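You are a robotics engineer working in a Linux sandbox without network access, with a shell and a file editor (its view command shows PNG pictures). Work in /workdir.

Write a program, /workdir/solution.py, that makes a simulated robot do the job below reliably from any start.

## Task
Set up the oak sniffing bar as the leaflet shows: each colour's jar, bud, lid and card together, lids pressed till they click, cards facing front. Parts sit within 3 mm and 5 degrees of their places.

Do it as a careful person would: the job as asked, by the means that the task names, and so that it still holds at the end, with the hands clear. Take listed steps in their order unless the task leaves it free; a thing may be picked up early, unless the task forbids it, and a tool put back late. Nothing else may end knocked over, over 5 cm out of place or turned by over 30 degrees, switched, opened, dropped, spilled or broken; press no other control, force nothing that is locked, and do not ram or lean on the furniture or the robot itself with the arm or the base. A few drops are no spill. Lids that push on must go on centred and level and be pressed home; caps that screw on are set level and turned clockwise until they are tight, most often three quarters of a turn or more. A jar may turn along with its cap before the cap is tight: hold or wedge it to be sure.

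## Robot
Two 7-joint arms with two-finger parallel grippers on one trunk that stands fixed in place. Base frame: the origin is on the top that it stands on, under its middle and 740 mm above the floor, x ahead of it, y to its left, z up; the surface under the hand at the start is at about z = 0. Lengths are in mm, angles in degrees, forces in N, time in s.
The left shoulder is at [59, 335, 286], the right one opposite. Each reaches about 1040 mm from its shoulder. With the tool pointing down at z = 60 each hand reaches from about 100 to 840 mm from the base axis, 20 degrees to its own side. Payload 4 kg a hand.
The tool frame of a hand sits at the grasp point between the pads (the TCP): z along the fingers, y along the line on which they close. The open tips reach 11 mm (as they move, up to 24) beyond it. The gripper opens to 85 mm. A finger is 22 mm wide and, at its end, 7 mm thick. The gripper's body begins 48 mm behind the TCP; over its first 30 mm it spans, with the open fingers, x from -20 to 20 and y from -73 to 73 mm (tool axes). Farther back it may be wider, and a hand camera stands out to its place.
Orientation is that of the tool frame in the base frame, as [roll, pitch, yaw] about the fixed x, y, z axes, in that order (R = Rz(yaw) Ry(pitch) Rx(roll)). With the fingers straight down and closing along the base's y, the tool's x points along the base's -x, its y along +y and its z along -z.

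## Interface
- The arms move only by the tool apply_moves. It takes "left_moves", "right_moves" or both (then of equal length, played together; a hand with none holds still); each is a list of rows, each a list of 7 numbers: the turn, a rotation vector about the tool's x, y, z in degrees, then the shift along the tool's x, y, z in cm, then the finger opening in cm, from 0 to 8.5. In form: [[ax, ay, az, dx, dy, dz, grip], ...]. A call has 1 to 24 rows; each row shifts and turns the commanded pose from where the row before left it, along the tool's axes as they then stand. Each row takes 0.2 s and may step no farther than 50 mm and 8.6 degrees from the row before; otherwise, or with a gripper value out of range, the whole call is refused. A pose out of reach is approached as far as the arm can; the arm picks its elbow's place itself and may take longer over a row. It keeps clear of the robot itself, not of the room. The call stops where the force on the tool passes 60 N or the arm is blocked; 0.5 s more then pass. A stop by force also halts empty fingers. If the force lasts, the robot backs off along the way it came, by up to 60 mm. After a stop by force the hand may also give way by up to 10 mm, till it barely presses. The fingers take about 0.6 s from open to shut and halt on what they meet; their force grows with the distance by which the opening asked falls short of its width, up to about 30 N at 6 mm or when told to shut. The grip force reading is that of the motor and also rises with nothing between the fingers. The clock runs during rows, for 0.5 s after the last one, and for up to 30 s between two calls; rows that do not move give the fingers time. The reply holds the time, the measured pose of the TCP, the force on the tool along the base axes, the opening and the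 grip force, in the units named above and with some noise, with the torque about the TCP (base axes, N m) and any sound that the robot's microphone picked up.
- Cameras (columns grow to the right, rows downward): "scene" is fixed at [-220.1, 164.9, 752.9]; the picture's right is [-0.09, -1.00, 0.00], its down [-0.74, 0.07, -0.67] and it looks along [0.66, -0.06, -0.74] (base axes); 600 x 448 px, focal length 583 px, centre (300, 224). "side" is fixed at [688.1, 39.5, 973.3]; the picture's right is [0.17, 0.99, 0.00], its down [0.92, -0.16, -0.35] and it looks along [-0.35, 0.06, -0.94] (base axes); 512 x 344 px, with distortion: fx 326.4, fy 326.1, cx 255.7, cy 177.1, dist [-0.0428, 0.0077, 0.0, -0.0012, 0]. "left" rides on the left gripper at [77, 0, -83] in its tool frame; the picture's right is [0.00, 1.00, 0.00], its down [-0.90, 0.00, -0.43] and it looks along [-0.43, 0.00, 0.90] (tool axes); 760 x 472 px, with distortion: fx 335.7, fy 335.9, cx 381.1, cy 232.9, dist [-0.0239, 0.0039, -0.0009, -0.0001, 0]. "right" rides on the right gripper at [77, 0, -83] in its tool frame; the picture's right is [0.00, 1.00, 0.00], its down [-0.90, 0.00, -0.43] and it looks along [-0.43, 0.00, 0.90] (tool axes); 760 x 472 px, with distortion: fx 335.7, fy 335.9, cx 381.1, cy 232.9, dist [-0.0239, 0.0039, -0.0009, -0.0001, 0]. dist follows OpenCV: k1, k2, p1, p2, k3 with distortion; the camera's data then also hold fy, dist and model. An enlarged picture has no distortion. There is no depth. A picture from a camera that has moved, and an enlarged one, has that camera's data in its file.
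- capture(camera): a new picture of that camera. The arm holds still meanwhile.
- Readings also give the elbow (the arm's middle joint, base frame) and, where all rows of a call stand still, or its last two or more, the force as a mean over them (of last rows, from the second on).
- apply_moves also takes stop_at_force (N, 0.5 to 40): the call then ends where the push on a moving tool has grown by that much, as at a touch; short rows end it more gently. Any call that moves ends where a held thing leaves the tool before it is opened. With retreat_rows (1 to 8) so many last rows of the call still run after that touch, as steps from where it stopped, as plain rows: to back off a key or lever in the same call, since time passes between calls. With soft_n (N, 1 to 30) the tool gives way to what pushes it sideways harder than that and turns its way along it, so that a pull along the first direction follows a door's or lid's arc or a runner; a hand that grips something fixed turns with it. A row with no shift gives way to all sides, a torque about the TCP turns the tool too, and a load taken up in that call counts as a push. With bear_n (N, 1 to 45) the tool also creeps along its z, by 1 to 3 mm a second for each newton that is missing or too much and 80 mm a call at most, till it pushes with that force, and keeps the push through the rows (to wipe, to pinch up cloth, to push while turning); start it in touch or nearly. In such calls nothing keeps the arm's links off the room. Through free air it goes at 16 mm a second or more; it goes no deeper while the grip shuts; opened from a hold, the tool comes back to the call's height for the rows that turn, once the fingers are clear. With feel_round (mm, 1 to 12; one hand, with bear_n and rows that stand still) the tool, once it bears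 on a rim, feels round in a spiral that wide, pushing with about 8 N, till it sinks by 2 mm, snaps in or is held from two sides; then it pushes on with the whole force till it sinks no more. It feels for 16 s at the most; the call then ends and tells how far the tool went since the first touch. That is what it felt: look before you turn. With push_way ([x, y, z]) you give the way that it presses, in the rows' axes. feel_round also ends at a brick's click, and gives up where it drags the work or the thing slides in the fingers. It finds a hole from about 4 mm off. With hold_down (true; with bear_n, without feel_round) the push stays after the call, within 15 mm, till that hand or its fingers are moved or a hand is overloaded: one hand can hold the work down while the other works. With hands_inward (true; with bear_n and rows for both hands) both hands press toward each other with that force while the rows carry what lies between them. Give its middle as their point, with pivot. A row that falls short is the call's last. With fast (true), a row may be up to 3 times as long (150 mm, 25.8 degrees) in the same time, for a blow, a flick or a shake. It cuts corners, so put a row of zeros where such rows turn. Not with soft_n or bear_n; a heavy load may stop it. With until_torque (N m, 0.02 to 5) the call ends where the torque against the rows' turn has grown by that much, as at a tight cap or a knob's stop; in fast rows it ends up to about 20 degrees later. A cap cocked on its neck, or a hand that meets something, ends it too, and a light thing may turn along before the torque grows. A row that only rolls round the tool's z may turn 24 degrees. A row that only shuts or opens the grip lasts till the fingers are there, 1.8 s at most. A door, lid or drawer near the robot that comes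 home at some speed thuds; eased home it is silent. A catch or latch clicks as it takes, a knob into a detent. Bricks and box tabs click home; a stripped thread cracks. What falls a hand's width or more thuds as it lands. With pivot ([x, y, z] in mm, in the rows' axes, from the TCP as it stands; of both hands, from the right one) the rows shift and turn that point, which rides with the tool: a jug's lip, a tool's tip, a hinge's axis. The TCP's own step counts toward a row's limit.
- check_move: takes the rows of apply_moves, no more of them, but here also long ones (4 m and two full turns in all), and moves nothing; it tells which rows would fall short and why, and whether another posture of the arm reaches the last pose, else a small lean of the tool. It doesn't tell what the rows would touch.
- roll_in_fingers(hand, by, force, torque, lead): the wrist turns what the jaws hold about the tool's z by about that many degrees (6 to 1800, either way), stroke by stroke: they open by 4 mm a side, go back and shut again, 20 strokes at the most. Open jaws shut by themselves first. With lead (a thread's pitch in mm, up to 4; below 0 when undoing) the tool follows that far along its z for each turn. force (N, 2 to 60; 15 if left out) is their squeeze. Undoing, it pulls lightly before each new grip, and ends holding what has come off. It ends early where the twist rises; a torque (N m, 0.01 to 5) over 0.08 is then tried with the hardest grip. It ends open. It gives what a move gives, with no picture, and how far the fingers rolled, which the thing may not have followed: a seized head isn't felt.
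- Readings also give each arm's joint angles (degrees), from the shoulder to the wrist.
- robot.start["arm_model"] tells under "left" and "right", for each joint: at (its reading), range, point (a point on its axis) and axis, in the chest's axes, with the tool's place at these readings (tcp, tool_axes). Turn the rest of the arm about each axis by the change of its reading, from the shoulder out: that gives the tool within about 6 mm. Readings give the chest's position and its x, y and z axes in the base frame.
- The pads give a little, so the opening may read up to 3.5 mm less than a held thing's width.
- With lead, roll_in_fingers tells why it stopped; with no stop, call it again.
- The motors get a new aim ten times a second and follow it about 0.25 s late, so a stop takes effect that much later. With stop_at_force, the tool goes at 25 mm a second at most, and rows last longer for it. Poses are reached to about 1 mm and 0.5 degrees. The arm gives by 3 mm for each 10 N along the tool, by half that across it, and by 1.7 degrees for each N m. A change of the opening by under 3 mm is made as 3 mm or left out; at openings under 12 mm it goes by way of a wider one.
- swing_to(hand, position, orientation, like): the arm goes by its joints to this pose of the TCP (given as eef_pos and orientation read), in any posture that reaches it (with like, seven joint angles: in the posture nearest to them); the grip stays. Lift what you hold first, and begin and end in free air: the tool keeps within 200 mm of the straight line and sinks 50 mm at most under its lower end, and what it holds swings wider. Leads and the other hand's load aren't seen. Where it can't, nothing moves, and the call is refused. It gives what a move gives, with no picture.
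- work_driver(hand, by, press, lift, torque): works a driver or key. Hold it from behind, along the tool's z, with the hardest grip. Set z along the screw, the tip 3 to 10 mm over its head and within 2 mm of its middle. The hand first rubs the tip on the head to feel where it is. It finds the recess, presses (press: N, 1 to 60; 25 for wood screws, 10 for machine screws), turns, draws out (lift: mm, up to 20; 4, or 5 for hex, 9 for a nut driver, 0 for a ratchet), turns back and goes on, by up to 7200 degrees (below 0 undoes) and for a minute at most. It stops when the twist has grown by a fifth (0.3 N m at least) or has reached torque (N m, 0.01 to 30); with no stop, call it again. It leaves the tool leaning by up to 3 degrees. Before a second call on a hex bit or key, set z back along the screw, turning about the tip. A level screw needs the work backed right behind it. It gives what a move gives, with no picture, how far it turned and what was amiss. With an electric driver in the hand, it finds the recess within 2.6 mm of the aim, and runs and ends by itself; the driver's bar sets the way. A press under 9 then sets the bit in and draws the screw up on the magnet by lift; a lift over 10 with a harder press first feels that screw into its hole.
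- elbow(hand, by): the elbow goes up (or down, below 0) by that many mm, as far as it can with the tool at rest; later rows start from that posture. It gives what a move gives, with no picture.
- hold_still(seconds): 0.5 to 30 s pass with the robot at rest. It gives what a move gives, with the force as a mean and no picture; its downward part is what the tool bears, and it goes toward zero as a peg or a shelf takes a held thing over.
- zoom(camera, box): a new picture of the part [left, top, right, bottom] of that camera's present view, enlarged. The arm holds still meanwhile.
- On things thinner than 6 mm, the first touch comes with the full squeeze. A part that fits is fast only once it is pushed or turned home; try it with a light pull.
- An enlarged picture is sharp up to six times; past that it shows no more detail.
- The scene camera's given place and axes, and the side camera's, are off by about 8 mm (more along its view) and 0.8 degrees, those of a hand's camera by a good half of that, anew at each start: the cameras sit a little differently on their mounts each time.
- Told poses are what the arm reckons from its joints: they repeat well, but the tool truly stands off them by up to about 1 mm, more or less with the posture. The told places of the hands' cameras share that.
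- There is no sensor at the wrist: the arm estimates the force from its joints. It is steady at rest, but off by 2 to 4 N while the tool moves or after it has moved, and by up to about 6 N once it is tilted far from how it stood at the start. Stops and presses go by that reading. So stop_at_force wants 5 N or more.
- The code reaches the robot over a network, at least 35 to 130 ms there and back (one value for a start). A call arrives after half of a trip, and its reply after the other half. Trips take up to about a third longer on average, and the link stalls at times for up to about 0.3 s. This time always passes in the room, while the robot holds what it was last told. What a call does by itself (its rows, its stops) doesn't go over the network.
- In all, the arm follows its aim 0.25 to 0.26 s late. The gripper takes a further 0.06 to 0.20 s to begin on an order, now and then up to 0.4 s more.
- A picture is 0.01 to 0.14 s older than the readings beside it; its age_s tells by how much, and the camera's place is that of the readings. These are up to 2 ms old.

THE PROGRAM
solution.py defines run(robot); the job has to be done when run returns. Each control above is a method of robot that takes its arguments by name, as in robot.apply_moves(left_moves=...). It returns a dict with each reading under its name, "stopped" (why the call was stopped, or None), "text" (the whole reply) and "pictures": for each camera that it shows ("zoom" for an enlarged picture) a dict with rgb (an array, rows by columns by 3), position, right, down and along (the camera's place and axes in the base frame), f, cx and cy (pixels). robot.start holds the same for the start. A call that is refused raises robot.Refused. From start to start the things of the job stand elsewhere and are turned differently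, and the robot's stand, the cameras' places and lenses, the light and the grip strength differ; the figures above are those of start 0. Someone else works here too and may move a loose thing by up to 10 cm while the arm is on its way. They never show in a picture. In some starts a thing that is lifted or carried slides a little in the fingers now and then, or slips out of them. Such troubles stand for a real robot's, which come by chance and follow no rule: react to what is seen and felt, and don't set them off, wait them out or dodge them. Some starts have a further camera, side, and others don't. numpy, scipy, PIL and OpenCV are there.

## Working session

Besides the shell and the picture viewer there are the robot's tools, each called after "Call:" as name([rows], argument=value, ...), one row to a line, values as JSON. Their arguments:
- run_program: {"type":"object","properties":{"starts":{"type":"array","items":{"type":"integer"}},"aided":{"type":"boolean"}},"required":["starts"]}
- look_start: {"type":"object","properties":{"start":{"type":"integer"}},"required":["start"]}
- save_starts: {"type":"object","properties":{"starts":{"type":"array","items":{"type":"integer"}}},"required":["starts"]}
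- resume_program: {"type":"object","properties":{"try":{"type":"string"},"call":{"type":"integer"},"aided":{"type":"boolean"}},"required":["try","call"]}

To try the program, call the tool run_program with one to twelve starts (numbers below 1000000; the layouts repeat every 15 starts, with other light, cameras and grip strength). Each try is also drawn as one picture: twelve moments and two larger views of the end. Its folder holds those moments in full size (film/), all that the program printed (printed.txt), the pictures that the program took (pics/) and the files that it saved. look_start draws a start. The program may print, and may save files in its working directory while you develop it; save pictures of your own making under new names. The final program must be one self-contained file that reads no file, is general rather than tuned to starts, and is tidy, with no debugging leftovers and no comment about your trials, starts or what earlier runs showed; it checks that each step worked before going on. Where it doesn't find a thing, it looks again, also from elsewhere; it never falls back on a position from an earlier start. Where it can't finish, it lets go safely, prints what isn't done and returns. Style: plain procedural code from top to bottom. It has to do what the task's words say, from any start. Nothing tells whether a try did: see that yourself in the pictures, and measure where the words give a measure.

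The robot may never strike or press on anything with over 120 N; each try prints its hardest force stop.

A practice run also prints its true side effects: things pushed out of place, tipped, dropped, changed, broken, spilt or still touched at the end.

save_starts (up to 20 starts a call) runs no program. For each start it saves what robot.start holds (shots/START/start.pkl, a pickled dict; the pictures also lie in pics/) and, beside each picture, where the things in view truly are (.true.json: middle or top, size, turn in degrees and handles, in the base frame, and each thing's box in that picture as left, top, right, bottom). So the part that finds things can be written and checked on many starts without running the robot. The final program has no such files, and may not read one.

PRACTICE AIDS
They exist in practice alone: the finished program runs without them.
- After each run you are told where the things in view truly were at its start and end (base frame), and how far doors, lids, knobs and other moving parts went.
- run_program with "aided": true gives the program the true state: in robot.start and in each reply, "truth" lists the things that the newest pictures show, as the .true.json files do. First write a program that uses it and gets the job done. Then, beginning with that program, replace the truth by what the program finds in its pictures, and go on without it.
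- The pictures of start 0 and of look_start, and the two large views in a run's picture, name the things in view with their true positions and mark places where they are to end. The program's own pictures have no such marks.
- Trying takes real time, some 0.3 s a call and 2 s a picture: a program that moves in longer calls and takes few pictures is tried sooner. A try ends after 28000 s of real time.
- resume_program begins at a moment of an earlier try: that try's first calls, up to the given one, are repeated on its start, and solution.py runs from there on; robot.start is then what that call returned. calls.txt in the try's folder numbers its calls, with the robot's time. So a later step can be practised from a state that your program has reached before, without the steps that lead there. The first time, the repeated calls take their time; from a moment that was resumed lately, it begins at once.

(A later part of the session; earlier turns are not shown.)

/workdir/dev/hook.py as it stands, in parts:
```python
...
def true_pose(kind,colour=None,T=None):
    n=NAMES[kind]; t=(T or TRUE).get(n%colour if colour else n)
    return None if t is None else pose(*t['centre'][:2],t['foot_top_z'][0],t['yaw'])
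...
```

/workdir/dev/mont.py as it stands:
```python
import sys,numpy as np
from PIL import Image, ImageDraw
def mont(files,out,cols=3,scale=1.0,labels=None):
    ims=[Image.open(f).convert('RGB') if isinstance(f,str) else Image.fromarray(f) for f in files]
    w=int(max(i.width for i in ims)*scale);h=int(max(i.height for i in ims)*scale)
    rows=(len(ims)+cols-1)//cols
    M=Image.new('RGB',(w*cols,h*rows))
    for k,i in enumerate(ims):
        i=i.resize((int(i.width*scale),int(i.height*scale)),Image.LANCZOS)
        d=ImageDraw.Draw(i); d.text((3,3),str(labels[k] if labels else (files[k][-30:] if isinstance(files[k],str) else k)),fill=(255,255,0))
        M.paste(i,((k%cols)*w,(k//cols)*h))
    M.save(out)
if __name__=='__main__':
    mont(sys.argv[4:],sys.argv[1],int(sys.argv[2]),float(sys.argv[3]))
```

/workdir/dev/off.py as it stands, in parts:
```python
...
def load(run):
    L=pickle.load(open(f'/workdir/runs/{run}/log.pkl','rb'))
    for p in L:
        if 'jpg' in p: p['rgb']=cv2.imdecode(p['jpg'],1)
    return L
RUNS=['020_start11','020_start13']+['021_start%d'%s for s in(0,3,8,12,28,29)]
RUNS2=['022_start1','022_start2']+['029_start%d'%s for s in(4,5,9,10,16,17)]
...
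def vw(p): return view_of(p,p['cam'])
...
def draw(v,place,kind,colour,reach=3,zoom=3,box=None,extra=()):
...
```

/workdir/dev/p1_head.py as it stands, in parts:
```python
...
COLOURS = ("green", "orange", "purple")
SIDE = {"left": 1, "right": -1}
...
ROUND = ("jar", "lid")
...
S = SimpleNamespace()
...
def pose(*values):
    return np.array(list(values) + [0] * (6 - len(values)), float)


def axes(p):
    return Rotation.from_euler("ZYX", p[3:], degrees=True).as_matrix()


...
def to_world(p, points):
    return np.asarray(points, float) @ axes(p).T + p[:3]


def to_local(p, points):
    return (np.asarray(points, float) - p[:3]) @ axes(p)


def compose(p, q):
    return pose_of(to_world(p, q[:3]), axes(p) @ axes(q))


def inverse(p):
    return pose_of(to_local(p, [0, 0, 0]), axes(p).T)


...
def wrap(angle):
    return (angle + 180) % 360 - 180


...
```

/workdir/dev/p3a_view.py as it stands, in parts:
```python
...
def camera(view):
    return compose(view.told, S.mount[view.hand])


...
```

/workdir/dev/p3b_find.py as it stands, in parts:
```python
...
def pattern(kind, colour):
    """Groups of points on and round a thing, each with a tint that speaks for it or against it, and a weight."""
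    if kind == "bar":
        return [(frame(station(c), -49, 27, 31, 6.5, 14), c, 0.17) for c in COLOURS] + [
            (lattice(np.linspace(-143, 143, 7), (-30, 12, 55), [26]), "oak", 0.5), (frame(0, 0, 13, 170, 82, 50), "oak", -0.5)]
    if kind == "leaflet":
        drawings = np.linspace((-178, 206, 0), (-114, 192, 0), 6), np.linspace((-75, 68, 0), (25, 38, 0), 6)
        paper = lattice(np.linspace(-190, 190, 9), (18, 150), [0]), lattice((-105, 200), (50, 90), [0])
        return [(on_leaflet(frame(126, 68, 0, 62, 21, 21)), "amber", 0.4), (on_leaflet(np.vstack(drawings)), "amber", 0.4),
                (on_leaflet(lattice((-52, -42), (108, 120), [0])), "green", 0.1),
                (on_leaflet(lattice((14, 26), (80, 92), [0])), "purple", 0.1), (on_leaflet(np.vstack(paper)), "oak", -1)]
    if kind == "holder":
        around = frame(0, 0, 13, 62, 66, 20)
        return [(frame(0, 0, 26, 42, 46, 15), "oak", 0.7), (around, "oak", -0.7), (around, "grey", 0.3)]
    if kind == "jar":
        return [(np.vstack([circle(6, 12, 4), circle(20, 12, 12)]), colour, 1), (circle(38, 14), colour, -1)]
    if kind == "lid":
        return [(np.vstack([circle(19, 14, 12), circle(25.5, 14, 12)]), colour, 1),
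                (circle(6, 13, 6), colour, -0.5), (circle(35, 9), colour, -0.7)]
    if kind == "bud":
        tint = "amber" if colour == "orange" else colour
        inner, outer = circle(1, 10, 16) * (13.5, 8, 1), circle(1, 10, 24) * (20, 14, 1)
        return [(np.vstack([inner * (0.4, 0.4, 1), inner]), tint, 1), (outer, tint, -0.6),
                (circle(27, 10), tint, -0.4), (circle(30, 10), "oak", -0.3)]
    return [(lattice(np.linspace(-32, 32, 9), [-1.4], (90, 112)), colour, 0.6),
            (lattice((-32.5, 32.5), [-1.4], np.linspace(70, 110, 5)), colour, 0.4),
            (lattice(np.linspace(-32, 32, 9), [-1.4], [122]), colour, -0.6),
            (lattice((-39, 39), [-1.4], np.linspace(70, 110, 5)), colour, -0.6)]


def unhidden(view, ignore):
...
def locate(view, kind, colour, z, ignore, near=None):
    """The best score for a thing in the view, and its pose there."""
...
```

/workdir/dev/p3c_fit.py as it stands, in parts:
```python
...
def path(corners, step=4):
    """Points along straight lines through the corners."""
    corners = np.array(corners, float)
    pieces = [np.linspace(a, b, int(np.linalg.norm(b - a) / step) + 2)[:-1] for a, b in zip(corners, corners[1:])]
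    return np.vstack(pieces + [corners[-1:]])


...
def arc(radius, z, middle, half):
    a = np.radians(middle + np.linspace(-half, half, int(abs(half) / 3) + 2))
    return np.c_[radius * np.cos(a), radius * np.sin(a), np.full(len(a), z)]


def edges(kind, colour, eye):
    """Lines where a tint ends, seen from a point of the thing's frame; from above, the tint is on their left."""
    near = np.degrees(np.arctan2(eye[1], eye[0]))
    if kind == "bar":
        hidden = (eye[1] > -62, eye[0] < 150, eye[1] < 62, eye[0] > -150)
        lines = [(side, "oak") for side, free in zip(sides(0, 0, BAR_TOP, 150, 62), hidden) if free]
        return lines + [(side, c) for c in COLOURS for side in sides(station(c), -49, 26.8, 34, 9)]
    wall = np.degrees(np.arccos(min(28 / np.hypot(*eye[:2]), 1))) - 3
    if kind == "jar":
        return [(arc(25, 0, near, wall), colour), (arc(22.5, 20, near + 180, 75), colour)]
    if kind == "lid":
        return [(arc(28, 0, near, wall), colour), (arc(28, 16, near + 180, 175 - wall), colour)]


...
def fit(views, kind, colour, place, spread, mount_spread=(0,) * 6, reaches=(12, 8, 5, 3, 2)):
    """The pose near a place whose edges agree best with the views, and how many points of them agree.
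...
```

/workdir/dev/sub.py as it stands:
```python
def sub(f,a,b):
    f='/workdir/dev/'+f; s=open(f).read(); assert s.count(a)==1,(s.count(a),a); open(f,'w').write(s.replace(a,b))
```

View /workdir/dev/m1.png

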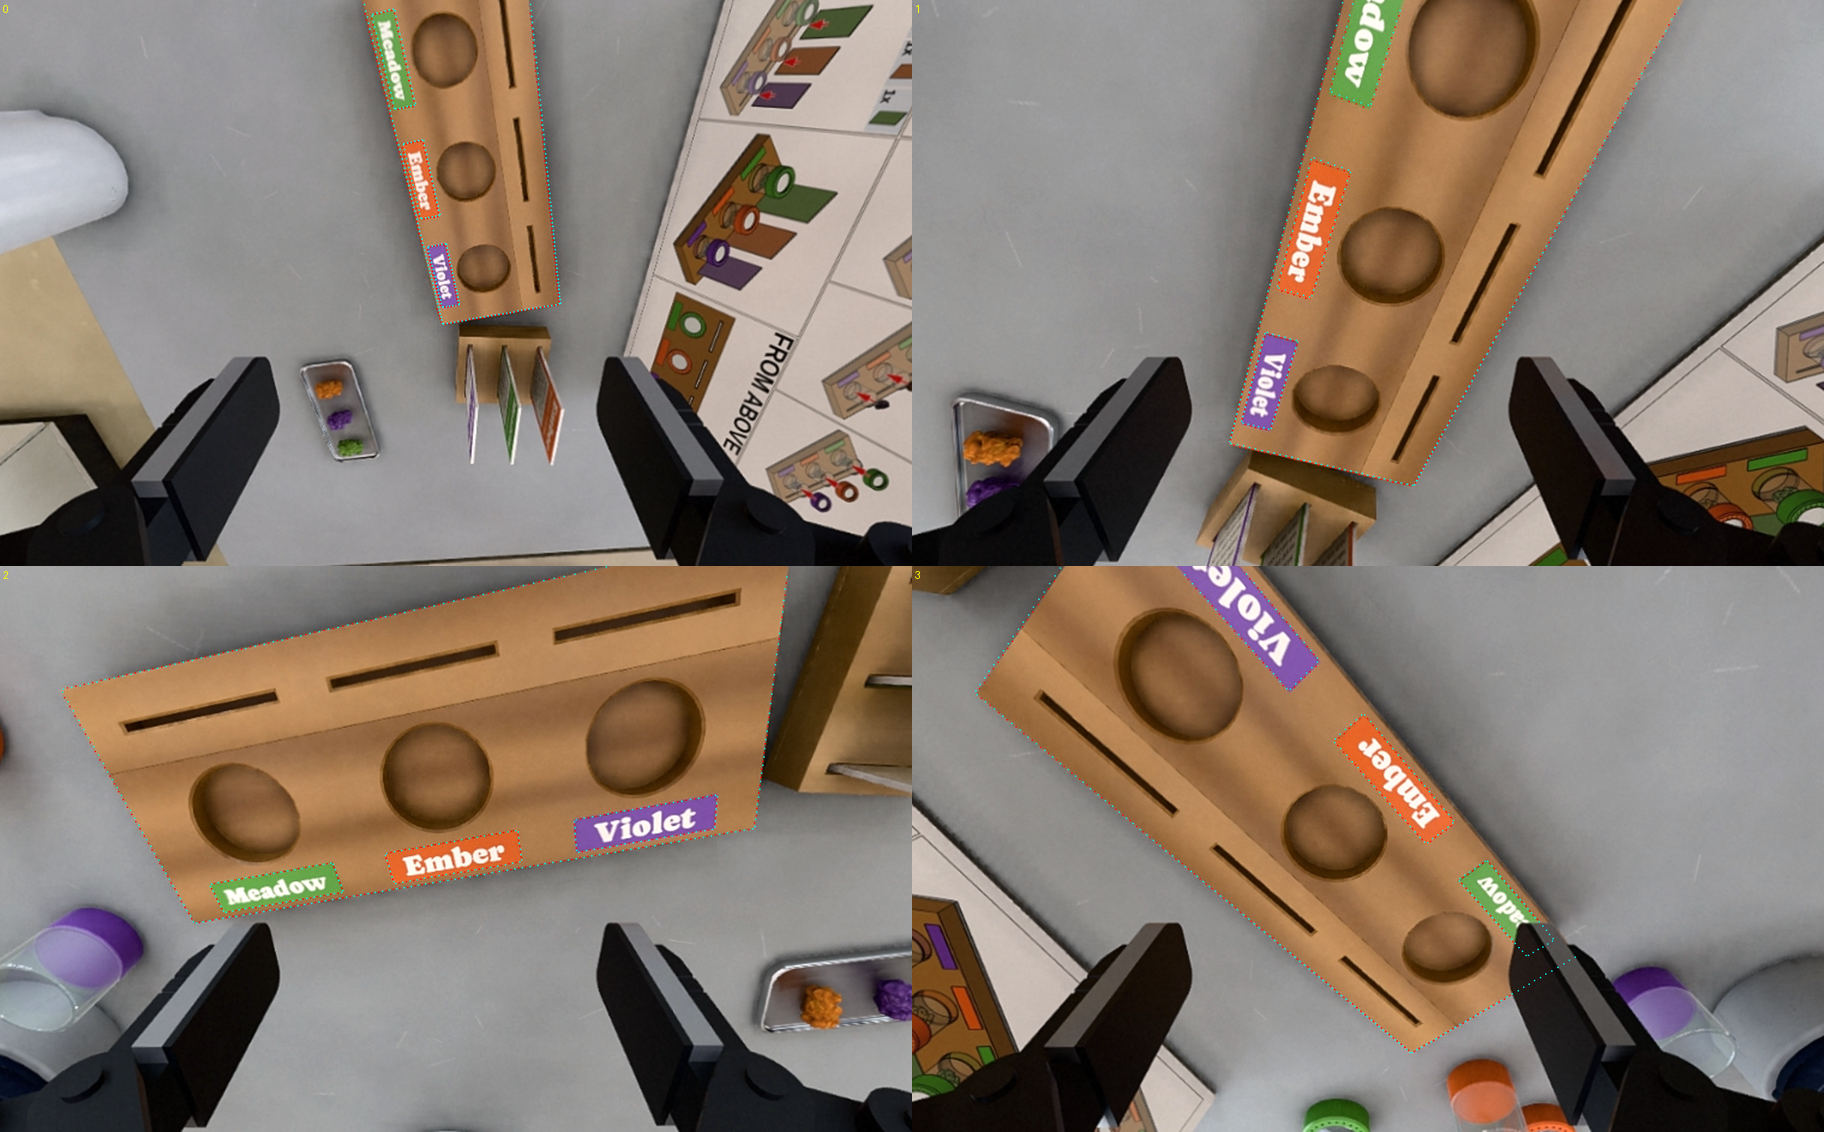

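```bash
cd /workdir && python - <<'E'
exec(open('dev/off.py').read())
for run,h in (('029_start4','right'),('021_start12','left'),('021_start28','right'),('021_start0','right')):
    L=load(run); S.places={}; S.done=set(); S.mount={h:pose() for h in SIDE}
    C=[p for p in L if p['tag'].startswith('cal') and p['cam']==h]
    V=[vw(p) for p in C]
    T=true_pose('bar',T=C[0]['truth'])
    b=locate(V[0],'bar',None,0,[])[1]
    b,n=fit(V[:2],'bar',None,b,(10,10,0,3,0,0),(5,5,5,.5,.5,.5),(20,14,10,6,4))
    b,n=fit(V,'bar',None,b,(10,10,0,3,0,0),(5,5,5,.5,.5,.5),(20,14,10,6,4,2)); print(run,b-T,S.mount[h],n,C[0]['f'],C[0]['dist'])
    for v,p in zip(V,C):
        c,n=fit([v],'bar',None,b,(3,3,3,1,1,1)); m=S.dbg[1]
        c2,n2=fit([v],'bar',None,b,(3,3,0,1,0,0)); m2=S.dbg[1]
        print('  ',p['hand'].round(0)[:4],compose(inverse(b),c),n,len(m),'mad %.2f'%np.median(abs(m)),'|',compose(inverse(b),c2)[[0,1,3]],'mad %.2f'%np.median(abs(m2)),p.get('age_s'))
E
```

```text
029_start4 [ 0.44 -0.3   0.   -0.91  0.    0.  ] [ 5.95  1.89 15.14  1.24 -0.26  0.5 ] 1014 335.7 [-0.02  0.   -0.   -0.    0.  ]
   [ 328. -105.  321.  130.] [ 1.24 -0.34  0.22 -0.07 -0.33 -0.01] 297 297 mad 0.08 | [ 1.26 -0.31 -0.05] mad 0.14 0.086
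   [ 328. -106.  320.  -50.] [ 0.59 -1.28 -0.21 -0.07  0.08 -0.15] 279 282 mad 0.10 | [ 0.53 -1.23 -0.07] mad 0.11 0.071
   [ 326. -105.  141.  -20.] [ 1.12 -0.01 -0.05 -0.03 -0.   -0.19] 273 273 mad 0.07 | [ 1.12  0.03 -0.02] mad 0.11 0.076
   [ 328. -106.  140. -140.] [-0.09  0.13  0.18 -0.01  0.01  0.23] 319 319 mad 0.07 | [-0.11  0.06 -0.  ] mad 0.10 0.092
   [ 328. -106.  140.  100.] [-0.64  0.07 -0.22  0.   -0.11 -0.08] 216 216 mad 0.06 | [-0.63  0.03  0.03] mad 0.16 0.075
021_start12 [-0.87 -0.03  0.   -0.33  0.    0.  ] [-1.86 -6.15  3.09  0.12 -0.11 -0.34] 2446 335.7 [-0.02  0.   -0.   -0.    0.  ]
   [ 348. -133.  320.    2.] [-0.19  0.16 -0.13  0.01  0.19  0.24] 257 265 mad 0.11 | [-0.24  0.06 -0.02] mad 0.13 0.051
   [ 345. -135.  321.  122.] [-0.16 -0.16  0.39 -0.02  0.01 -0.04] 318 327 mad 0.16 | [-0.2  -0.08 -0.03] mad 0.18 0.05
   [ 347. -134.  319. -118.] [-0.14 -0.15 -0.34  0.02  0.18 -0.48] 316 329 mad 0.15 | [-0.21  0.04  0.04] mad 0.17 0.033
   [ 297.  -99.  140. -121.] [ 0.09 -0.   -0.4   0.01  0.16 -0.26] 328 328 mad 0.16 | [0.1  0.13 0.04] mad 0.18 0.044
   [297. -99. 140. 119.] [ 0.11 -0.28 -0.05 -0.03  0.16 -0.  ] 231 231 mad 0.11 | [ 0.05 -0.3  -0.06] mad 0.15 0.027
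   [298. -99. 140.  -1.] [ 0.25  0.15 -0.29 -0.01  0.16  0.14] 215 215 mad 0.09 | [ 0.28  0.   -0.06] mad 0.12 0.034
   [ 395. -169.  139.    4.] [ 0.14  0.02 -0.05 -0.02  0.16  0.1 ] 190 190 mad 0.09 | [ 0.03  0.   -0.09] mad 0.14 0.048
   [ 395. -170.  141.  124.] [ 0.2   0.16  0.26 -0.03  0.18 -0.13] 344 344 mad 0.10 | [ 0.22  0.23 -0.06] mad 0.16 0.021
   [ 394. -169.  140. -116.] [ 0.16 -0.24 -0.08  0.    0.14 -0.27] 304 305 mad 0.15 | [-0.04 -0.2   0.06] mad 0.19 0.037
021_start28 [-0.67 -0.7   0.   -0.5   0.    0.  ] [-2.97  3.9   4.03  0.12 -0.06  0.1 ] 2434 335.7 [-0.02  0.   -0.   -0.    0.  ]
   [278. -65. 318. 110.] [ 0.6  -0.23 -0.19 -0.01 -0.14 -0.15] 310 314 mad 0.12 | [ 0.63 -0.2  -0.  ] mad 0.16 0.045
   [ 278.  -65.  321. -130.] [ 0.28 -0.3   0.03 -0.04  0.04 -0.53] 319 337 mad 0.14 | [ 0.27 -0.12 -0.03] mad 0.14 0.021
   [278. -65. 320.  -9.] [ 0.47 -0.22  0.11 -0.02 -0.03 -0.17] 260 263 mad 0.10 | [ 0.49 -0.14 -0.02] mad 0.10 0.017
   [235. -22. 140.  -0.] [ 0.07  0.17  0.3   0.02 -0.09 -0.14] 231 231 mad 0.07 | [0.06 0.31 0.05] mad 0.08 0.028
   [ 237.  -22.  140. -120.] [-0.28 -0.05  0.18  0.01 -0.11 -0.18] 316 317 mad 0.11 | [-0.22 -0.02  0.  ] mad 0.18 0.027
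   [236. -23. 140. 120.] [-0.03 -0.07  0.01  0.   -0.11 -0.13] 219 219 mad 0.08 | [ 0.02 -0.05 -0.  ] mad 0.11 0.046
   [ 319. -109.  140.  100.] [-0.1   0.02 -0.43  0.   -0.05 -0.18] 292 293 mad 0.09 | [-0.12 -0.    0.04] mad 0.24 0.032
   [ 319. -109.  140. -139.] [-0.65  0.   -0.17 -0.   -0.06 -0.28] 333 333 mad 0.15 | [-0.62  0.09 -0.01] mad 0.18 0.034
   [ 319. -108.  140.  -20.] [-0.33 -0.14 -0.02  0.03 -0.   -0.24] 227 227 mad 0.09 | [-0.33 -0.1   0.06] mad 0.15 0.033
021_start0 [-0.09  0.18  0.   -0.11  0.    0.  ] [-1.73 -0.5  -6.09  0.27  0.1   0.12] 2466 335.7 [-0.02  0.   -0.   -0.    0.  ]
   [415. 100. 318. 110.] [ 0.12 -0.18 -0.12  0.   -0.02 -0.4 ] 301 314 mad 0.09 | [ 0.12 -0.04  0.  ] mad 0.10 0.037
   [ 416.  100.  320. -129.] [ 0.12 -0.07  0.17  0.01  0.02 -0.04] 307 313 mad 0.08 | [ 0.13 -0.04  0.01] mad 0.08 0.052
   [416. 100. 320.  -9.] [ 0.1   0.01 -0.1   0.02 -0.07 -0.07] 261 267 mad 0.08 | [0.11 0.01 0.03] mad 0.08 0.025
   [469. 126. 139. -12.] [ 0.1  -0.03 -0.16 -0.   -0.04 -0.02] 195 195 mad 0.05 | [ 0.18 -0.07 -0.01] mad 0.07 0.039
   [ 469.  128.  140. -132.] [-0.06  0.01 -0.02 -0.   -0.02 -0.01] 344 344 mad 0.07 | [-0.06  0.02 -0.  ] mad 0.07 0.022
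   [469. 128. 140. 108.] [-0.1   0.03  0.05 -0.02 -0.06 -0.11] 318 318 mad 0.09 | [-0.01  0.03 -0.04] mad 0.12 0.024
   [362.  73. 141. 113.] [-0.1  -0.03  0.05  0.   -0.05 -0.03] 338 338 mad 0.10 | [-0.06 -0.03 -0.01] mad 0.10 0.038
   [ 362.   73.  140. -127.] [ 0.11  0.07 -0.14 -0.01 -0.   -0.04] 183 183 mad 0.06 | [0.05 0.03 0.01] mad 0.08 0.034
   [362.  73. 141.  -7.] [-0.1   0.02 -0.01  0.02 -0.02 -0.07] 222 222 mad 0.06 | [-0.11  0.03  0.03] mad 0.06 0.03
```

```bash
cd /workdir && cat >> dev/off.py <<'E'
import os
def calib(run,L=None):
    f=f'/workdir/runs/{run}/mount.pkl'
    S.places={}; S.done=set()
    if os.path.exists(f): S.mount=pickle.load(open(f,'rb')); return
    S.mount={h:pose() for h in SIDE}
    for h in SIDE:
        C=[p for p in L if p['tag'].startswith('cal') and p['cam']==h]
        V=[vw(p) for p in C]
        b=locate(V[0],'bar',None,0,[])[1]
        T=true_pose('bar',T=C[0]['truth']); ys=3
        if len(V)==5: b[3]=T[3]; ys=0
        b,n=fit(V[:2],'bar',None,b,(10,10,0,ys,0,0),(5,5,5,.5,.5,.5),(20,14,10,6,4))
        b,n=fit(V,'bar',None,b,(10,10,0,ys,0,0),(5,5,5,.5,.5,.5),(20,14,10,6,4,2))
    pickle.dump(S.mount,open(f,'wb'))
E
python - <<'E'
exec(open('dev/off.py').read())
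ims=[]
for run in RUNS:
    L=load(run); calib(run,L)
    H=[p for p in L if p['tag']=='holder']
    for p in H:
        v=vw(p); T=p['truth']; h=true_pose('holder',T=T)
        S.places={('bar',None):true_pose('bar',T=T),('leaflet',None):true_pose('leaflet',T=T)}
        s='%s eye %s'%(run[4:],to_local(h,camera(v)[:3]).round(0))
        for c in COLOURS:
            t=true_pose('card',c,T); sc,q=locate(v,'card',c,5,[('robot',None)],h)
            s+=' | %.2f'%sc+(' %s %.0f'%(to_local(t,q[:3])[:2].round(0),wrap(q[3]-t[3])) if sc>0.3 else '')
        print(s)
        if run in RUNS[2:5]: ims.append(p['rgb'])
mont(ims,'dev/m1.png',4,0.6)
E
```

```text
start11 eye [ 26. -78. 306.] | 1.00 [-1.  1.] -1 | 0.72 [ 0. -5.] 1 | 1.00 [-1.  2.] 0
start11 eye [-79. -24. 306.] | 0.92 [-1.  2.] 1 | 1.00 [0. 1.] 2 | 0.29
start13 eye [ 55. -52. 305.] | 1.00 [-4.  0.] 0 | 1.00 [-4. -0.] -0 | 0.27
start0 eye [  7. -77. 304.] | 1.00 [-1.  1.] -0 | 1.00 [-1. -0.] 1 | 1.00 [-1.  1.] 0
start0 eye [ 79.   9. 304.] | 0.31 [ -15. -111.] 81 | 0.98 [1. 1.] -0 | 0.28
start0 eye [-10.  80. 303.] | 0.31 [-50. -93.] 100 | 0.00 | 0.27
start0 eye [-79.  -8. 304.] | 0.25 | 1.00 [-2.  0.] 1 | 0.00
start3 eye [-21. -69. 300.] | 1.00 [-1.  0.] 0 | 1.00 [-1.  2.] 0 | 0.91 [-0.  1.] 0
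start3 eye [ 70. -22. 299.] | 0.86 [1. 1.] -0 | 1.00 [0. 1.] -0 | 0.00
start3 eye [ 23.  70. 300.] | 0.00 | 0.00 | 0.00
start3 eye [-70.  22. 299.] | 0.00 | 0.28 | 0.00
start8 eye [ 26. -79. 310.] | 1.00 [ 1. -1.] -2 | 1.00 [ 1. -0.] 1 | 0.98 [1. 0.] -0
start8 eye [ 78.  27. 310.] | 0.31 [  48. -127.] 131 | 0.26 | 0.28
start8 eye [-26.  78. 309.] | 0.27 | 0.10 | 0.29
start8 eye [-76. -28. 310.] | 0.92 [-1. -0.] 0 | 1.00 [-0. -0.] 1 | 0.00
start12 eye [ 16. -77. 306.] | 1.00 [-0.  1.] 1 | 0.81 [ 1. -2.] 7 | 0.96 [1. 0.] -1
start12 eye [ 78.  16. 306.] | 0.33 [ 34. -69.] 160 | 0.47 [7. 0.] 1 | 0.32 [ 24. -15.] 100
start12 eye [-15.  78. 306.] | 0.25 | 0.15 | 0.29
start12 eye [-77. -16. 306.] | 0.31 [   5. -107.] -109 | 1.00 [-2.  0.] 1 | 0.36 [-22. -75.] -103
start28 eye [ 56. -44. 301.] | 1.00 [ 1. -1.] -1 | 1.00 [ 2. -2.] -2 | 0.17
start28 eye [ 44.  56. 302.] | 0.00 | 0.00 | 0.00
start28 eye [-57.  45. 301.] | 0.00 | 0.00 | 0.00
start28 eye [-44. -56. 302.] | 1.00 [-1. -1.] 0 | 1.00 [-0. -1.] 0 | 0.58 [-0. -0.] 0
start29 eye [-11. -78. 302.] | 1.00 [0. 0.] -0 | 1.00 [-0.  2.] 2 | 1.00 [1. 1.] 0
start29 eye [ 78. -10. 301.] | 0.36 [ -14. -113.] 91 | 1.00 [0. 1.] 0 | 0.32 [-42. -83.] 69
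start29 eye [  9.  78. 303.] | 0.34 [-44. -92.] 107 | 0.15 | 0.31 [-70. -57.] 89
start29 eye [-78.  10. 303.] | 0.19 | 0.95 [-0.  2.] 0 | 0.01
```

View /workdir/dev/m1.png

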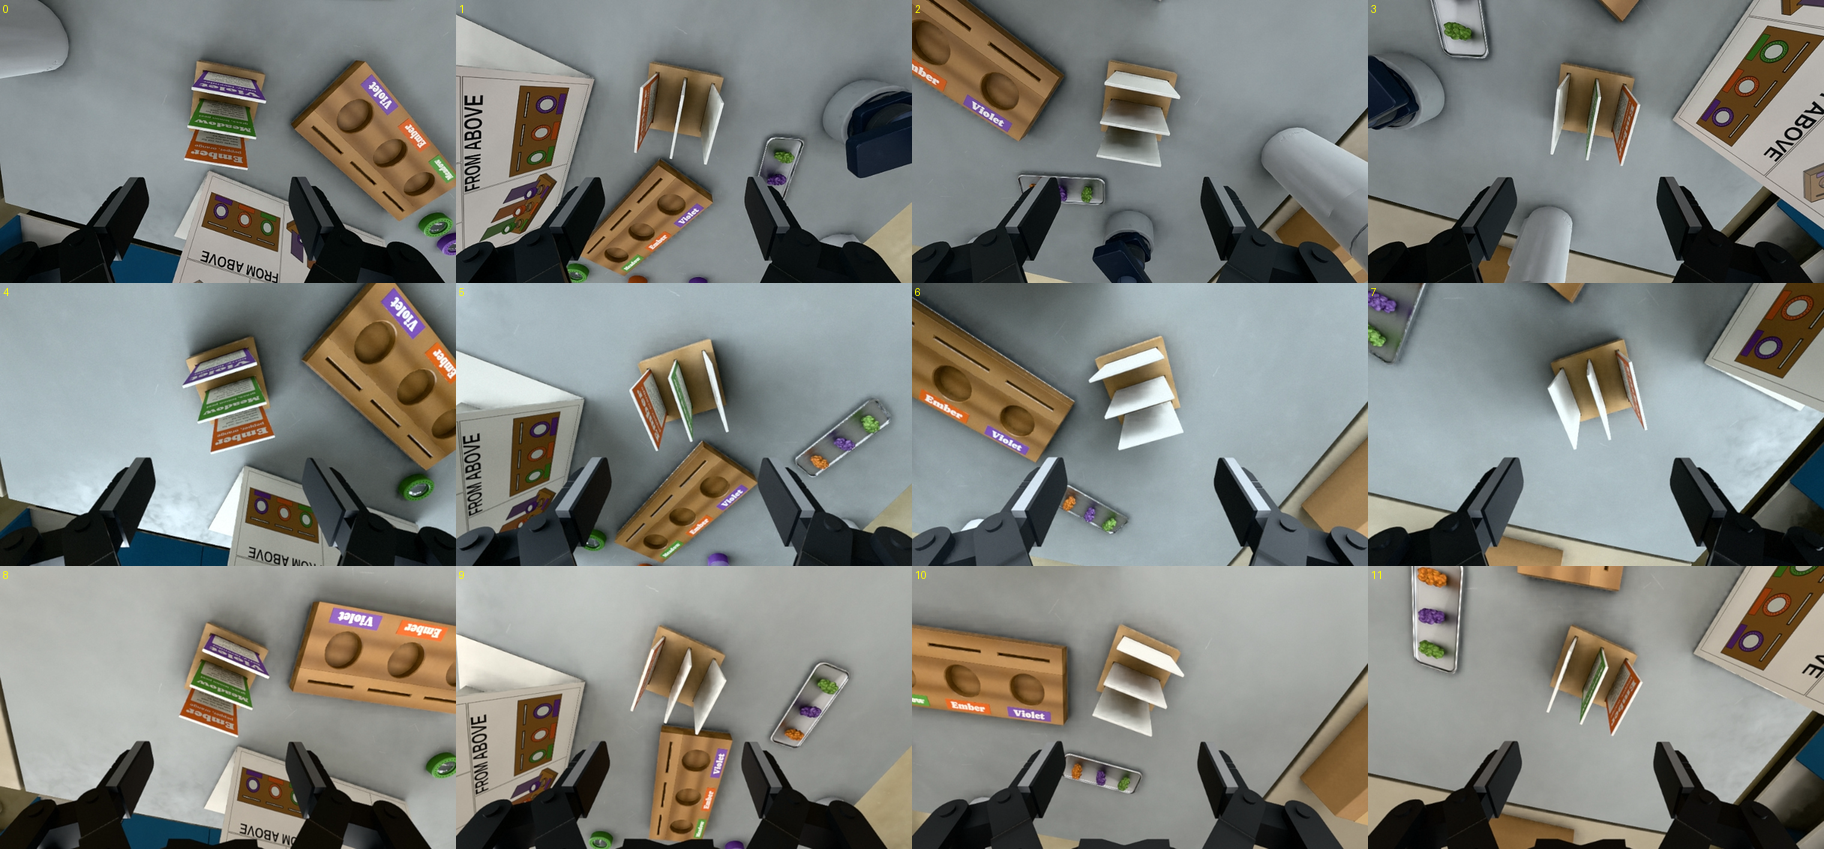

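```bash
cd /workdir && python - <<'E'
exec(open('dev/off.py').read())
import time
for run in RUNS+RUNS2:
    L=load(run); calib(run,L)
    H=[p for p in L if p['tag']=='survey'][:6]
    T=L[-1]['truth'] if run in RUNS else L[12]['truth']; h=true_pose('holder',T=T)
    S.places={('bar',None):true_pose('bar',T=T),('leaflet',None):true_pose('leaflet',T=T)}
    V=[vw(p) for p in H]; t0=time.process_time()
    s=run[4:]+' h%s'%h[[0,1,3]].astype(int)
    for c in COLOURS:
        t=true_pose('card',c,T); good=[];bad=[0]
        for v in V:
            sc,q=locate(v,'card',c,5,[('robot',None)])
            if q is None: continue
            (good if np.linalg.norm((q-t)[:2])<15 and abs(wrap(q[3]-t[3]))<20 else bad).append(round(float(sc),2))
        s+=' | %s y%d %s bad %.2f'%(c[0],to_local(h,t[:3])[1],good,max(bad))
    print(s,'%.1fs'%(time.process_time()-t0))
E
```

```text
start11 h[ 538 -211  -46] | g y1 [0.98, 0.95] bad 0.45 | o y39 [1.0, 0.99] bad 0.51 | p y-37 [0.58, 0.6] bad 0.50 0.7s
start13 h[ 642 -150  -77] | g y0 [0.78, 1.0, 1.0] bad 0.45 | o y39 [0.74, 1.0, 0.95] bad 0.50 | p y-36 [0.73, 1.0, 0.97] bad 0.48 0.7s
start0 h[ 246 -125 -124] | g y1 [] bad 0.49 | o y39 [0.95] bad 0.49 | p y-36 [] bad 0.49 0.6s
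start3 h[ 528 -177   -9] | g y1 [] bad 0.45 | o y39 [0.76, 0.25] bad 0.53 | p y-36 [] bad 0.48 0.6s
start8 h[ 524 -196  -51] | g y0 [0.98, 0.92] bad 0.45 | o y38 [1.0, 0.95] bad 0.48 | p y-37 [0.44, 0.47] bad 0.45 0.7s
start12 h[ 594 -283  -48] | g y0 [0.82, 0.63] bad 0.46 | o y38 [0.96, 0.65] bad 0.50 | p y-36 [] bad 0.48 0.6s
start28 h[ 642 -150  -77] | g y0 [0.66, 1.0, 1.0] bad 0.44 | o y39 [0.61, 0.92, 0.92] bad 0.51 | p y-36 [0.46, 1.0, 0.96] bad 0.47 0.7s
start29 h[ 591 -255  -31] | g y1 [] bad 0.48 | o y38 [0.77, 0.49] bad 0.50 | p y-37 [] bad 0.49 0.6s
start1 h[ 542 -237  -75] | g y2 [0.99] bad 0.45 | o y39 [0.96] bad 0.49 | p y-36 [0.82] bad 0.49 0.5s
start2 h[ 571 -172  -51] | g y1 [0.97] bad 0.46 | o y39 [0.87] bad 0.46 | p y-37 [0.65] bad 0.46 0.6s
start4 h[ 513 -234  -52] | g y1 [0.87] bad 0.46 | o y39 [0.97] bad 0.60 | p y-36 [] bad 0.47 0.4s
start5 h[ 526 -224  -58] | g y1 [0.88] bad 0.45 | o y39 [0.96] bad 0.47 | p y-36 [0.28] bad 0.46 0.6s
start9 h[ 559 -211  -51] | g y1 [0.88] bad 0.45 | o y39 [0.84] bad 0.61 | p y-37 [0.37] bad 0.47 0.6s
start10 h[ 572 -264  -50] | g y0 [0.78] bad 0.46 | o y39 [0.85] bad 0.50 | p y-36 [] bad 0.49 0.6s
start16 h[ 542 -237  -75] | g y2 [1.0] bad 0.46 | o y39 [0.48, 0.99] bad 0.48 | p y-36 [0.88] bad 0.47 0.5s
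start17 h[ 571 -172  -51] | g y1 [1.0] bad 0.45 | o y39 [0.92] bad 0.51 | p y-37 [0.97] bad 0.46 0.4s
```

```bash
cd /workdir/dev && python - <<'E'
from sub import sub
sub('p3c_fit.py','''    wall = np.degrees(np.arccos(min(28 / np.hypot(*eye[:2]), 1))) - 3
    if kind == "jar":
        return [(arc(25, 0, near, wall), colour), (arc(22.5, 20, near + 180, 75), colour)]
    if kind == "lid":
        return [(arc(28, 0, near, wall), colour), (arc(28, 16, near + 180, 175 - wall), colour)]
''','''    if kind == "bud":
        radii, middle = np.array([16.5, 10.5, 10]), (0, 0, 9.5)
        rim = to_world(pose(0, 0, 0, near, np.degrees(np.arctan2(np.hypot(*eye[:2] / radii[:2]), (eye[2] - 9.5) / radii[2]))),
                       arc(1, 0, 0, 180))
        return [(rim * radii + middle, "amber" if colour == "orange" else colour)]
    wall = np.degrees(np.arccos(min(28 / np.hypot(*eye[:2]), 1))) - 3
    if kind == "jar":
        return [(arc(25, 0, near, wall), colour), (arc(22.5, 20, near + 180, 75), colour)]
    if kind == "lid":
        return [(arc(28, 0, near, wall), colour), (arc(28, 16, near + 180, 175 - wall), colour)]
''')
sub('p3c_fit.py','''        radii, middle = np.array([16.5, 10.5, 10]), (0, 0, 9.5)
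        rim = to_world(pose(0, 0, 0, near, np.degrees(np.arctan2(np.hypot(*eye[:2] / radii[:2]), (eye[2] - 9.5) / radii[2]))),
                       arc(1, 0, 0, 180))
        return [(rim * radii + middle, "amber" if colour == "orange" else colour)]
''','''        radii, middle = np.array([16.5, 10.5, 10]), (0, 0, 9.5)
        x, y, z = (eye - middle) / radii
        facing = pose(0, 0, 0, *np.degrees([np.arctan2(y, x), np.arctan2(np.hypot(x, y), z)]))
        return [(to_world(facing, arc(1, 0.1, 0, 180)) * radii + middle, "amber" if colour == "orange" else colour)]
''')
E
cd /workdir; cat > dev/t1.py <<'E'
exec(open('dev/off.py').read())
import time
def items(L):
    for i,p in enumerate(L):
        if p['tag']=='fetch':
            H=p['hand']; best=None
            k,c=min([k for k in p['places'] if k[1] and k not in p['done']],key=lambda k:np.linalg.norm(to_local(H,p['places'][k][:3])[:2]))
            yield p,k,c
R={}; ims=[]
for run in RUNS2:
    L=load(run); calib(run,L)
    for p,k,c in items(L):
        if k=='card': continue
        v=vw(p); t=true_pose(k,c,p['truth']); S.places=dict(p['places']); S.done=p['done']
        sc,q=locate(v,k,c,t[2],[(k,c)],t)
        if k in ROUND: q[3]=t[3]=p['hand'][3]
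        f,n=fit([v],k,c,q,(3,3,0,10*(k=='bud'),0,0),reaches=(8,5,3,2) if k!='bud' else (8,6))
        m=S.dbg[1]
        def err(q):
            d=axes(p['hand']).T@(q-t)[:3]; return [d[0],d[1],wrap(2*(q[3]-t[3]))/2]
        f3=fit([v],k,c,f,(3,3,5,0,0,0),reaches=(3,2))[0] if k!='bud' else f
        R.setdefault((k,c,p['hand'][2]-t[2]>110-10*(k=='lid')),[]).append([sc,*err(q),*err(f),f3[2]-t[2],n,len(m),np.median(abs(m))])
        if run in RUNS2[2:4] and p['hand'][2]<100: ims.append(draw(v,f,k,c,5,3,(130,130)))
for key in sorted(R):
    a=np.array(R[key]); print(key,len(a),'\n  mean',a.mean(0),'\n  std ',a.std(0),'minsc %.2f'%a[:,0].min(),'minn',a[:,-3].min())
mont(ims,'dev/m1.png',6,0.8)
E
python dev/t1.py
```

```text
numpy/_core/fromnumeric.py:3860: RuntimeWarning: Mean of empty slice.
  return _methods._mean(a, axis=axis, dtype=dtype,
numpy/_core/_methods.py:144: RuntimeWarning: invalid value encountered in scalar divide
  ret = ret.dtype.type(ret / rcount)
Traceback (most recent call last):
  File "/workdir/dev/t1.py", line 17, in <module>
    f,n=fit([v],k,c,q,(3,3,0,10*(k=='bud'),0,0),reaches=(8,5,3,2) if k!='bud' else (8,6))
        ~~~^^^^^^^^^^^^^^^^^^^^^^^^^^^^^^^^^^^^^^^^^^^^^^^^^^^^^^^^^^^^^^^^^^^^^^^^^^^^^^
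  File "src", line 598, in fit
  File "src", line 585, in moved
  File "src", line 88, in compose
  File "src", line 80, in to_world
  File "src", line 72, in axes
TypeError: 'NoneType' object is not subscriptable
```

View /workdir/dev/m1.png

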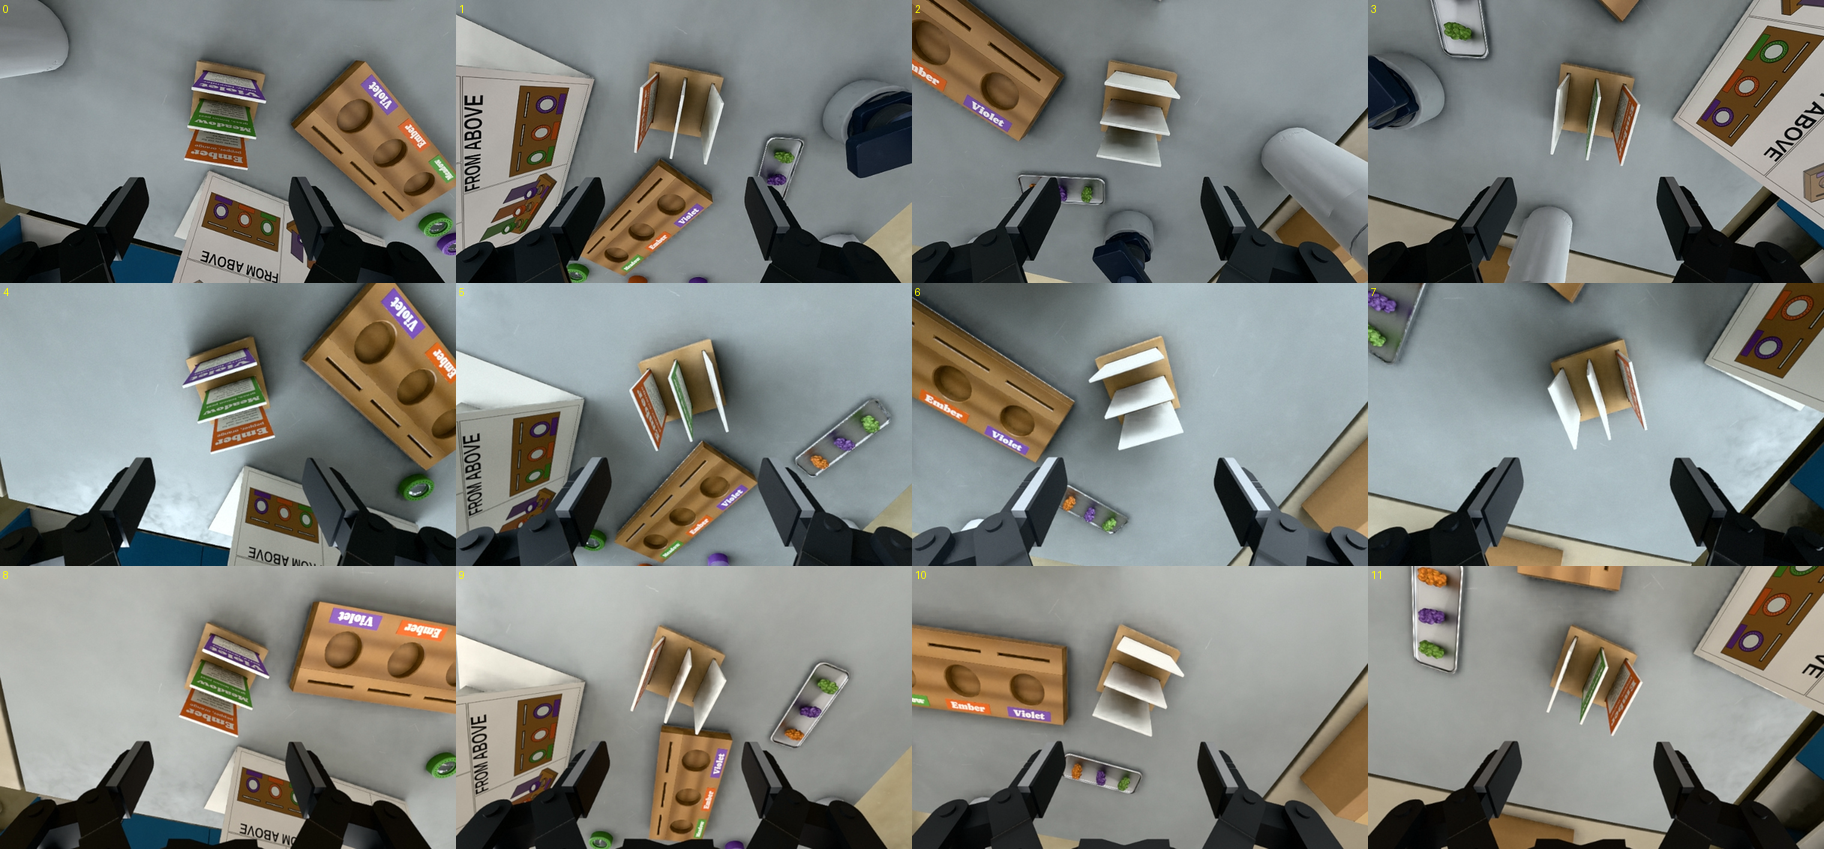

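```bash
cd /workdir; sed -i 's/^        if k in ROUND: q\[3\]=t\[3\]/        if sc<0.7:\n            print("LOW",run,p["n"],k,c,round(sc,2),p["hand"],t); bad.append(np.vstack([u8(v),(unhidden(v,[(k,c)])[...,:3]*255).astype(np.uint8)])); continue\n&/; s/^R={}; ims=\[\]/R={}; ims=[]; bad=[]/' dev/t1.py; echo "if bad: mont(bad[:8],'dev/m2.png',4,0.5)" >> dev/t1.py; python dev/t1.py
```

```text
LOW 022_start1 109 jar purple 0.57 [ 133.1 -113.    90.  -166.1   -9.9   -0. ] [ 130. -114.    0.  -61.    0.    0.]
LOW 022_start2 162 bud orange 0 [ 478.  -314.2  124.8 -168.9    0.1   -0.1] [ 477. -315.    4.   11.    0.    0.]
LOW 022_start2 167 bud orange 0.07 [ 477.2 -314.9   63.3 -168.9    0.2   -0.1] [ 474. -313.   -4.   10.    0.    0.]
LOW 029_start5 111 jar purple 0.62 [  73.1 -124.3   88.1 -123.3  -10.1   -0.2] [  72. -127.    0.  -48.    0.    0.]
LOW 029_start9 269 lid orange 0 [123.4 156.7 113.3 -64.9   0.   -0.2] [123. 156.   0. -65.   0.   0.]
LOW 029_start9 275 lid orange 0 [123.5 156.8  51.5 -64.9  -0.4   0.1] [123. 156.   0. -65.   0.   0.]
LOW 029_start10 102 jar purple 0 [ 121.5 -120.5  135.7  -24.9    0.1   -0. ] [ 121. -120.    0.  -25.    0.    0.]
LOW 029_start10 104 jar purple 0 [ 120.6 -119.9   87.9  -24.9    0.1   -0. ] [ 121. -120.    0.  -25.    0.    0.]
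('bud', 'green', np.False_) 10 
  mean [ 0.92  1.29 -0.2   4.83  0.91 -0.01  3.2   0.   18.5  60.6   1.32] 
  std  [0.04 1.73 0.87 5.22 1.27 0.91 3.04 0.   2.06 0.92 0.09] minsc 0.87 minn 15.0
('bud', 'green', np.True_) 10 
  mean [ 0.97 -0.46  0.31 -0.29  0.52 -0.05  1.54  0.   25.7  61.    0.92] 
  std  [0.04 1.2  1.15 4.72 1.04 0.98 1.8  0.   2.83 0.   0.07] minsc 0.89 minn 22.0
('bud', 'orange', np.False_) 9 
  mean [ 0.98 -0.53  0.35 -3.61  0.5   0.18 -2.1   0.   18.   61.    1.49] 
  std  [0.02 0.71 1.15 7.23 0.57 1.24 4.89 0.   3.13 0.   0.42] minsc 0.95 minn 12.0
('bud', 'orange', np.True_) 9 
  mean [ 1.   -0.45  0.22 -5.64  0.35  0.23 -2.67  0.   21.78 61.    1.2 ] 
  std  [0.   0.54 1.3  5.01 0.63 1.14 3.33 0.   3.52 0.   0.21] minsc 0.99 minn 17.0
('bud', 'purple', np.False_) 9 
  mean [ 0.97  0.12  0.48 -0.44  0.3   0.32 -0.13  0.   20.11 61.    1.45] 
  std  [0.02 1.94 1.15 4.06 1.12 0.87 4.04 0.   2.64 0.   0.17] minsc 0.93 minn 17.0
('bud', 'purple', np.True_) 9 
  mean [ 1.    0.02  0.58 -1.94  0.23  0.4  -0.2   0.   27.11 61.    1.02] 
  std  [0.01 1.36 0.83 4.15 0.89 0.83 2.84 0.   2.08 0.   0.2 ] minsc 0.98 minn 24.0
('jar', 'green', np.False_) 8 
  mean [ 0.85  8.11 -1.26  0.    5.15 -0.94 -0.    1.34 19.75 32.62  0.68] 
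  std  [ 0.08  5.96  2.95  0.    7.76  2.44  0.    1.58 12.14 14.98  0.45] minsc 0.70 minn 6.0
('jar', 'green', np.True_) 8 
  mean [ 0.96  6.72 -0.33  0.    1.13 -0.48 -0.    3.38 29.25 45.75  0.53] 
  std  [0.06 3.81 1.49 0.   0.73 1.16 0.   1.32 6.96 2.17 0.28] minsc 0.82 minn 21.0
('jar', 'orange', np.False_) 9 
  mean [ 0.83  8.16 -0.84  0.    1.08 -0.21  0.    2.51 24.56 47.33  0.73] 
  std  [0.05 0.78 1.91 0.   1.   0.63 0.   0.48 2.41 1.15 0.21] minsc 0.76 minn 20.0
('jar', 'orange', np.True_) 9 
  mean [ 0.95  6.87 -0.4   0.    2.71  0.63  0.    2.65 23.67 38.78  0.71] 
  std  [ 0.04  4.07  2.13  0.    3.    2.34  0.    2.48 10.7  10.14  0.45] minsc 0.87 minn 5.0
('jar', 'purple', np.False_) 5 
  mean [ 0.81  7.46  0.67  0.    1.28  0.12  0.    1.43 35.   44.2   0.35] 
  std  [0.02 3.03 2.03 0.   0.65 0.41 0.   0.34 4.15 6.14 0.14] minsc 0.78 minn 29.0
('jar', 'purple', np.True_) 7 
  mean [ 0.85  7.71  1.96  0.    0.82  0.14  0.    1.59 40.86 46.29  0.26] 
  std  [0.1  0.8  1.9  0.   0.59 0.49 0.   0.67 4.32 3.06 0.1 ] minsc 0.71 minn 35.0
('lid', 'green', np.False_) 8 
  mean [ 1.   -0.16  0.46  0.   -0.13  0.21  0.   -3.25 25.62 59.38  1.54] 
  std  [0.   0.49 0.98 0.   0.3  0.93 0.   0.31 1.22 0.48 0.18] minsc 1.00 minn 24.0
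('lid', 'green', np.True_) 8 
  mean [ 1.   -0.33  0.65  0.   -0.06  0.31  0.   -3.49 30.   59.25  0.8 ] 
  std  [0.   0.71 0.76 0.   0.34 0.92 0.   0.48 2.6  0.43 0.14] minsc 1.00 minn 27.0
('lid', 'orange', np.False_) 9 
  mean [ 1.    0.32 -0.17  0.   -0.01 -0.16  0.   -2.88 24.89 59.22  1.47] 
  std  [0.   0.78 1.4  0.   0.87 0.92 0.   0.33 1.85 0.42 0.17] minsc 1.00 minn 20.0
('lid', 'orange', np.True_) 9 
  mean [ 1.   -0.39 -0.12  0.   -0.11  0.15  0.   -3.09 31.67 59.44  0.68] 
  std  [0.   0.86 1.02 0.   0.79 0.82 0.   0.23 2.31 0.5  0.11] minsc 1.00 minn 29.0
('lid', 'purple', np.False_) 8 
  mean [ 1.   -0.7   0.09  0.   -0.25  0.26  0.   -3.22 25.62 59.5   1.51] 
  std  [0.   1.02 0.89 0.   0.83 1.02 0.   0.31 1.32 0.5  0.14] minsc 1.00 minn 23.0
('lid', 'purple', np.True_) 8 
  mean [ 1.   -1.73  0.29  0.   -1.    0.27  0.   -3.65 31.12 59.38  0.74] 
  std  [0.   1.06 0.8  0.   0.7  0.95 0.   0.3  3.82 0.48 0.21] minsc 1.00 minn 26.0
```

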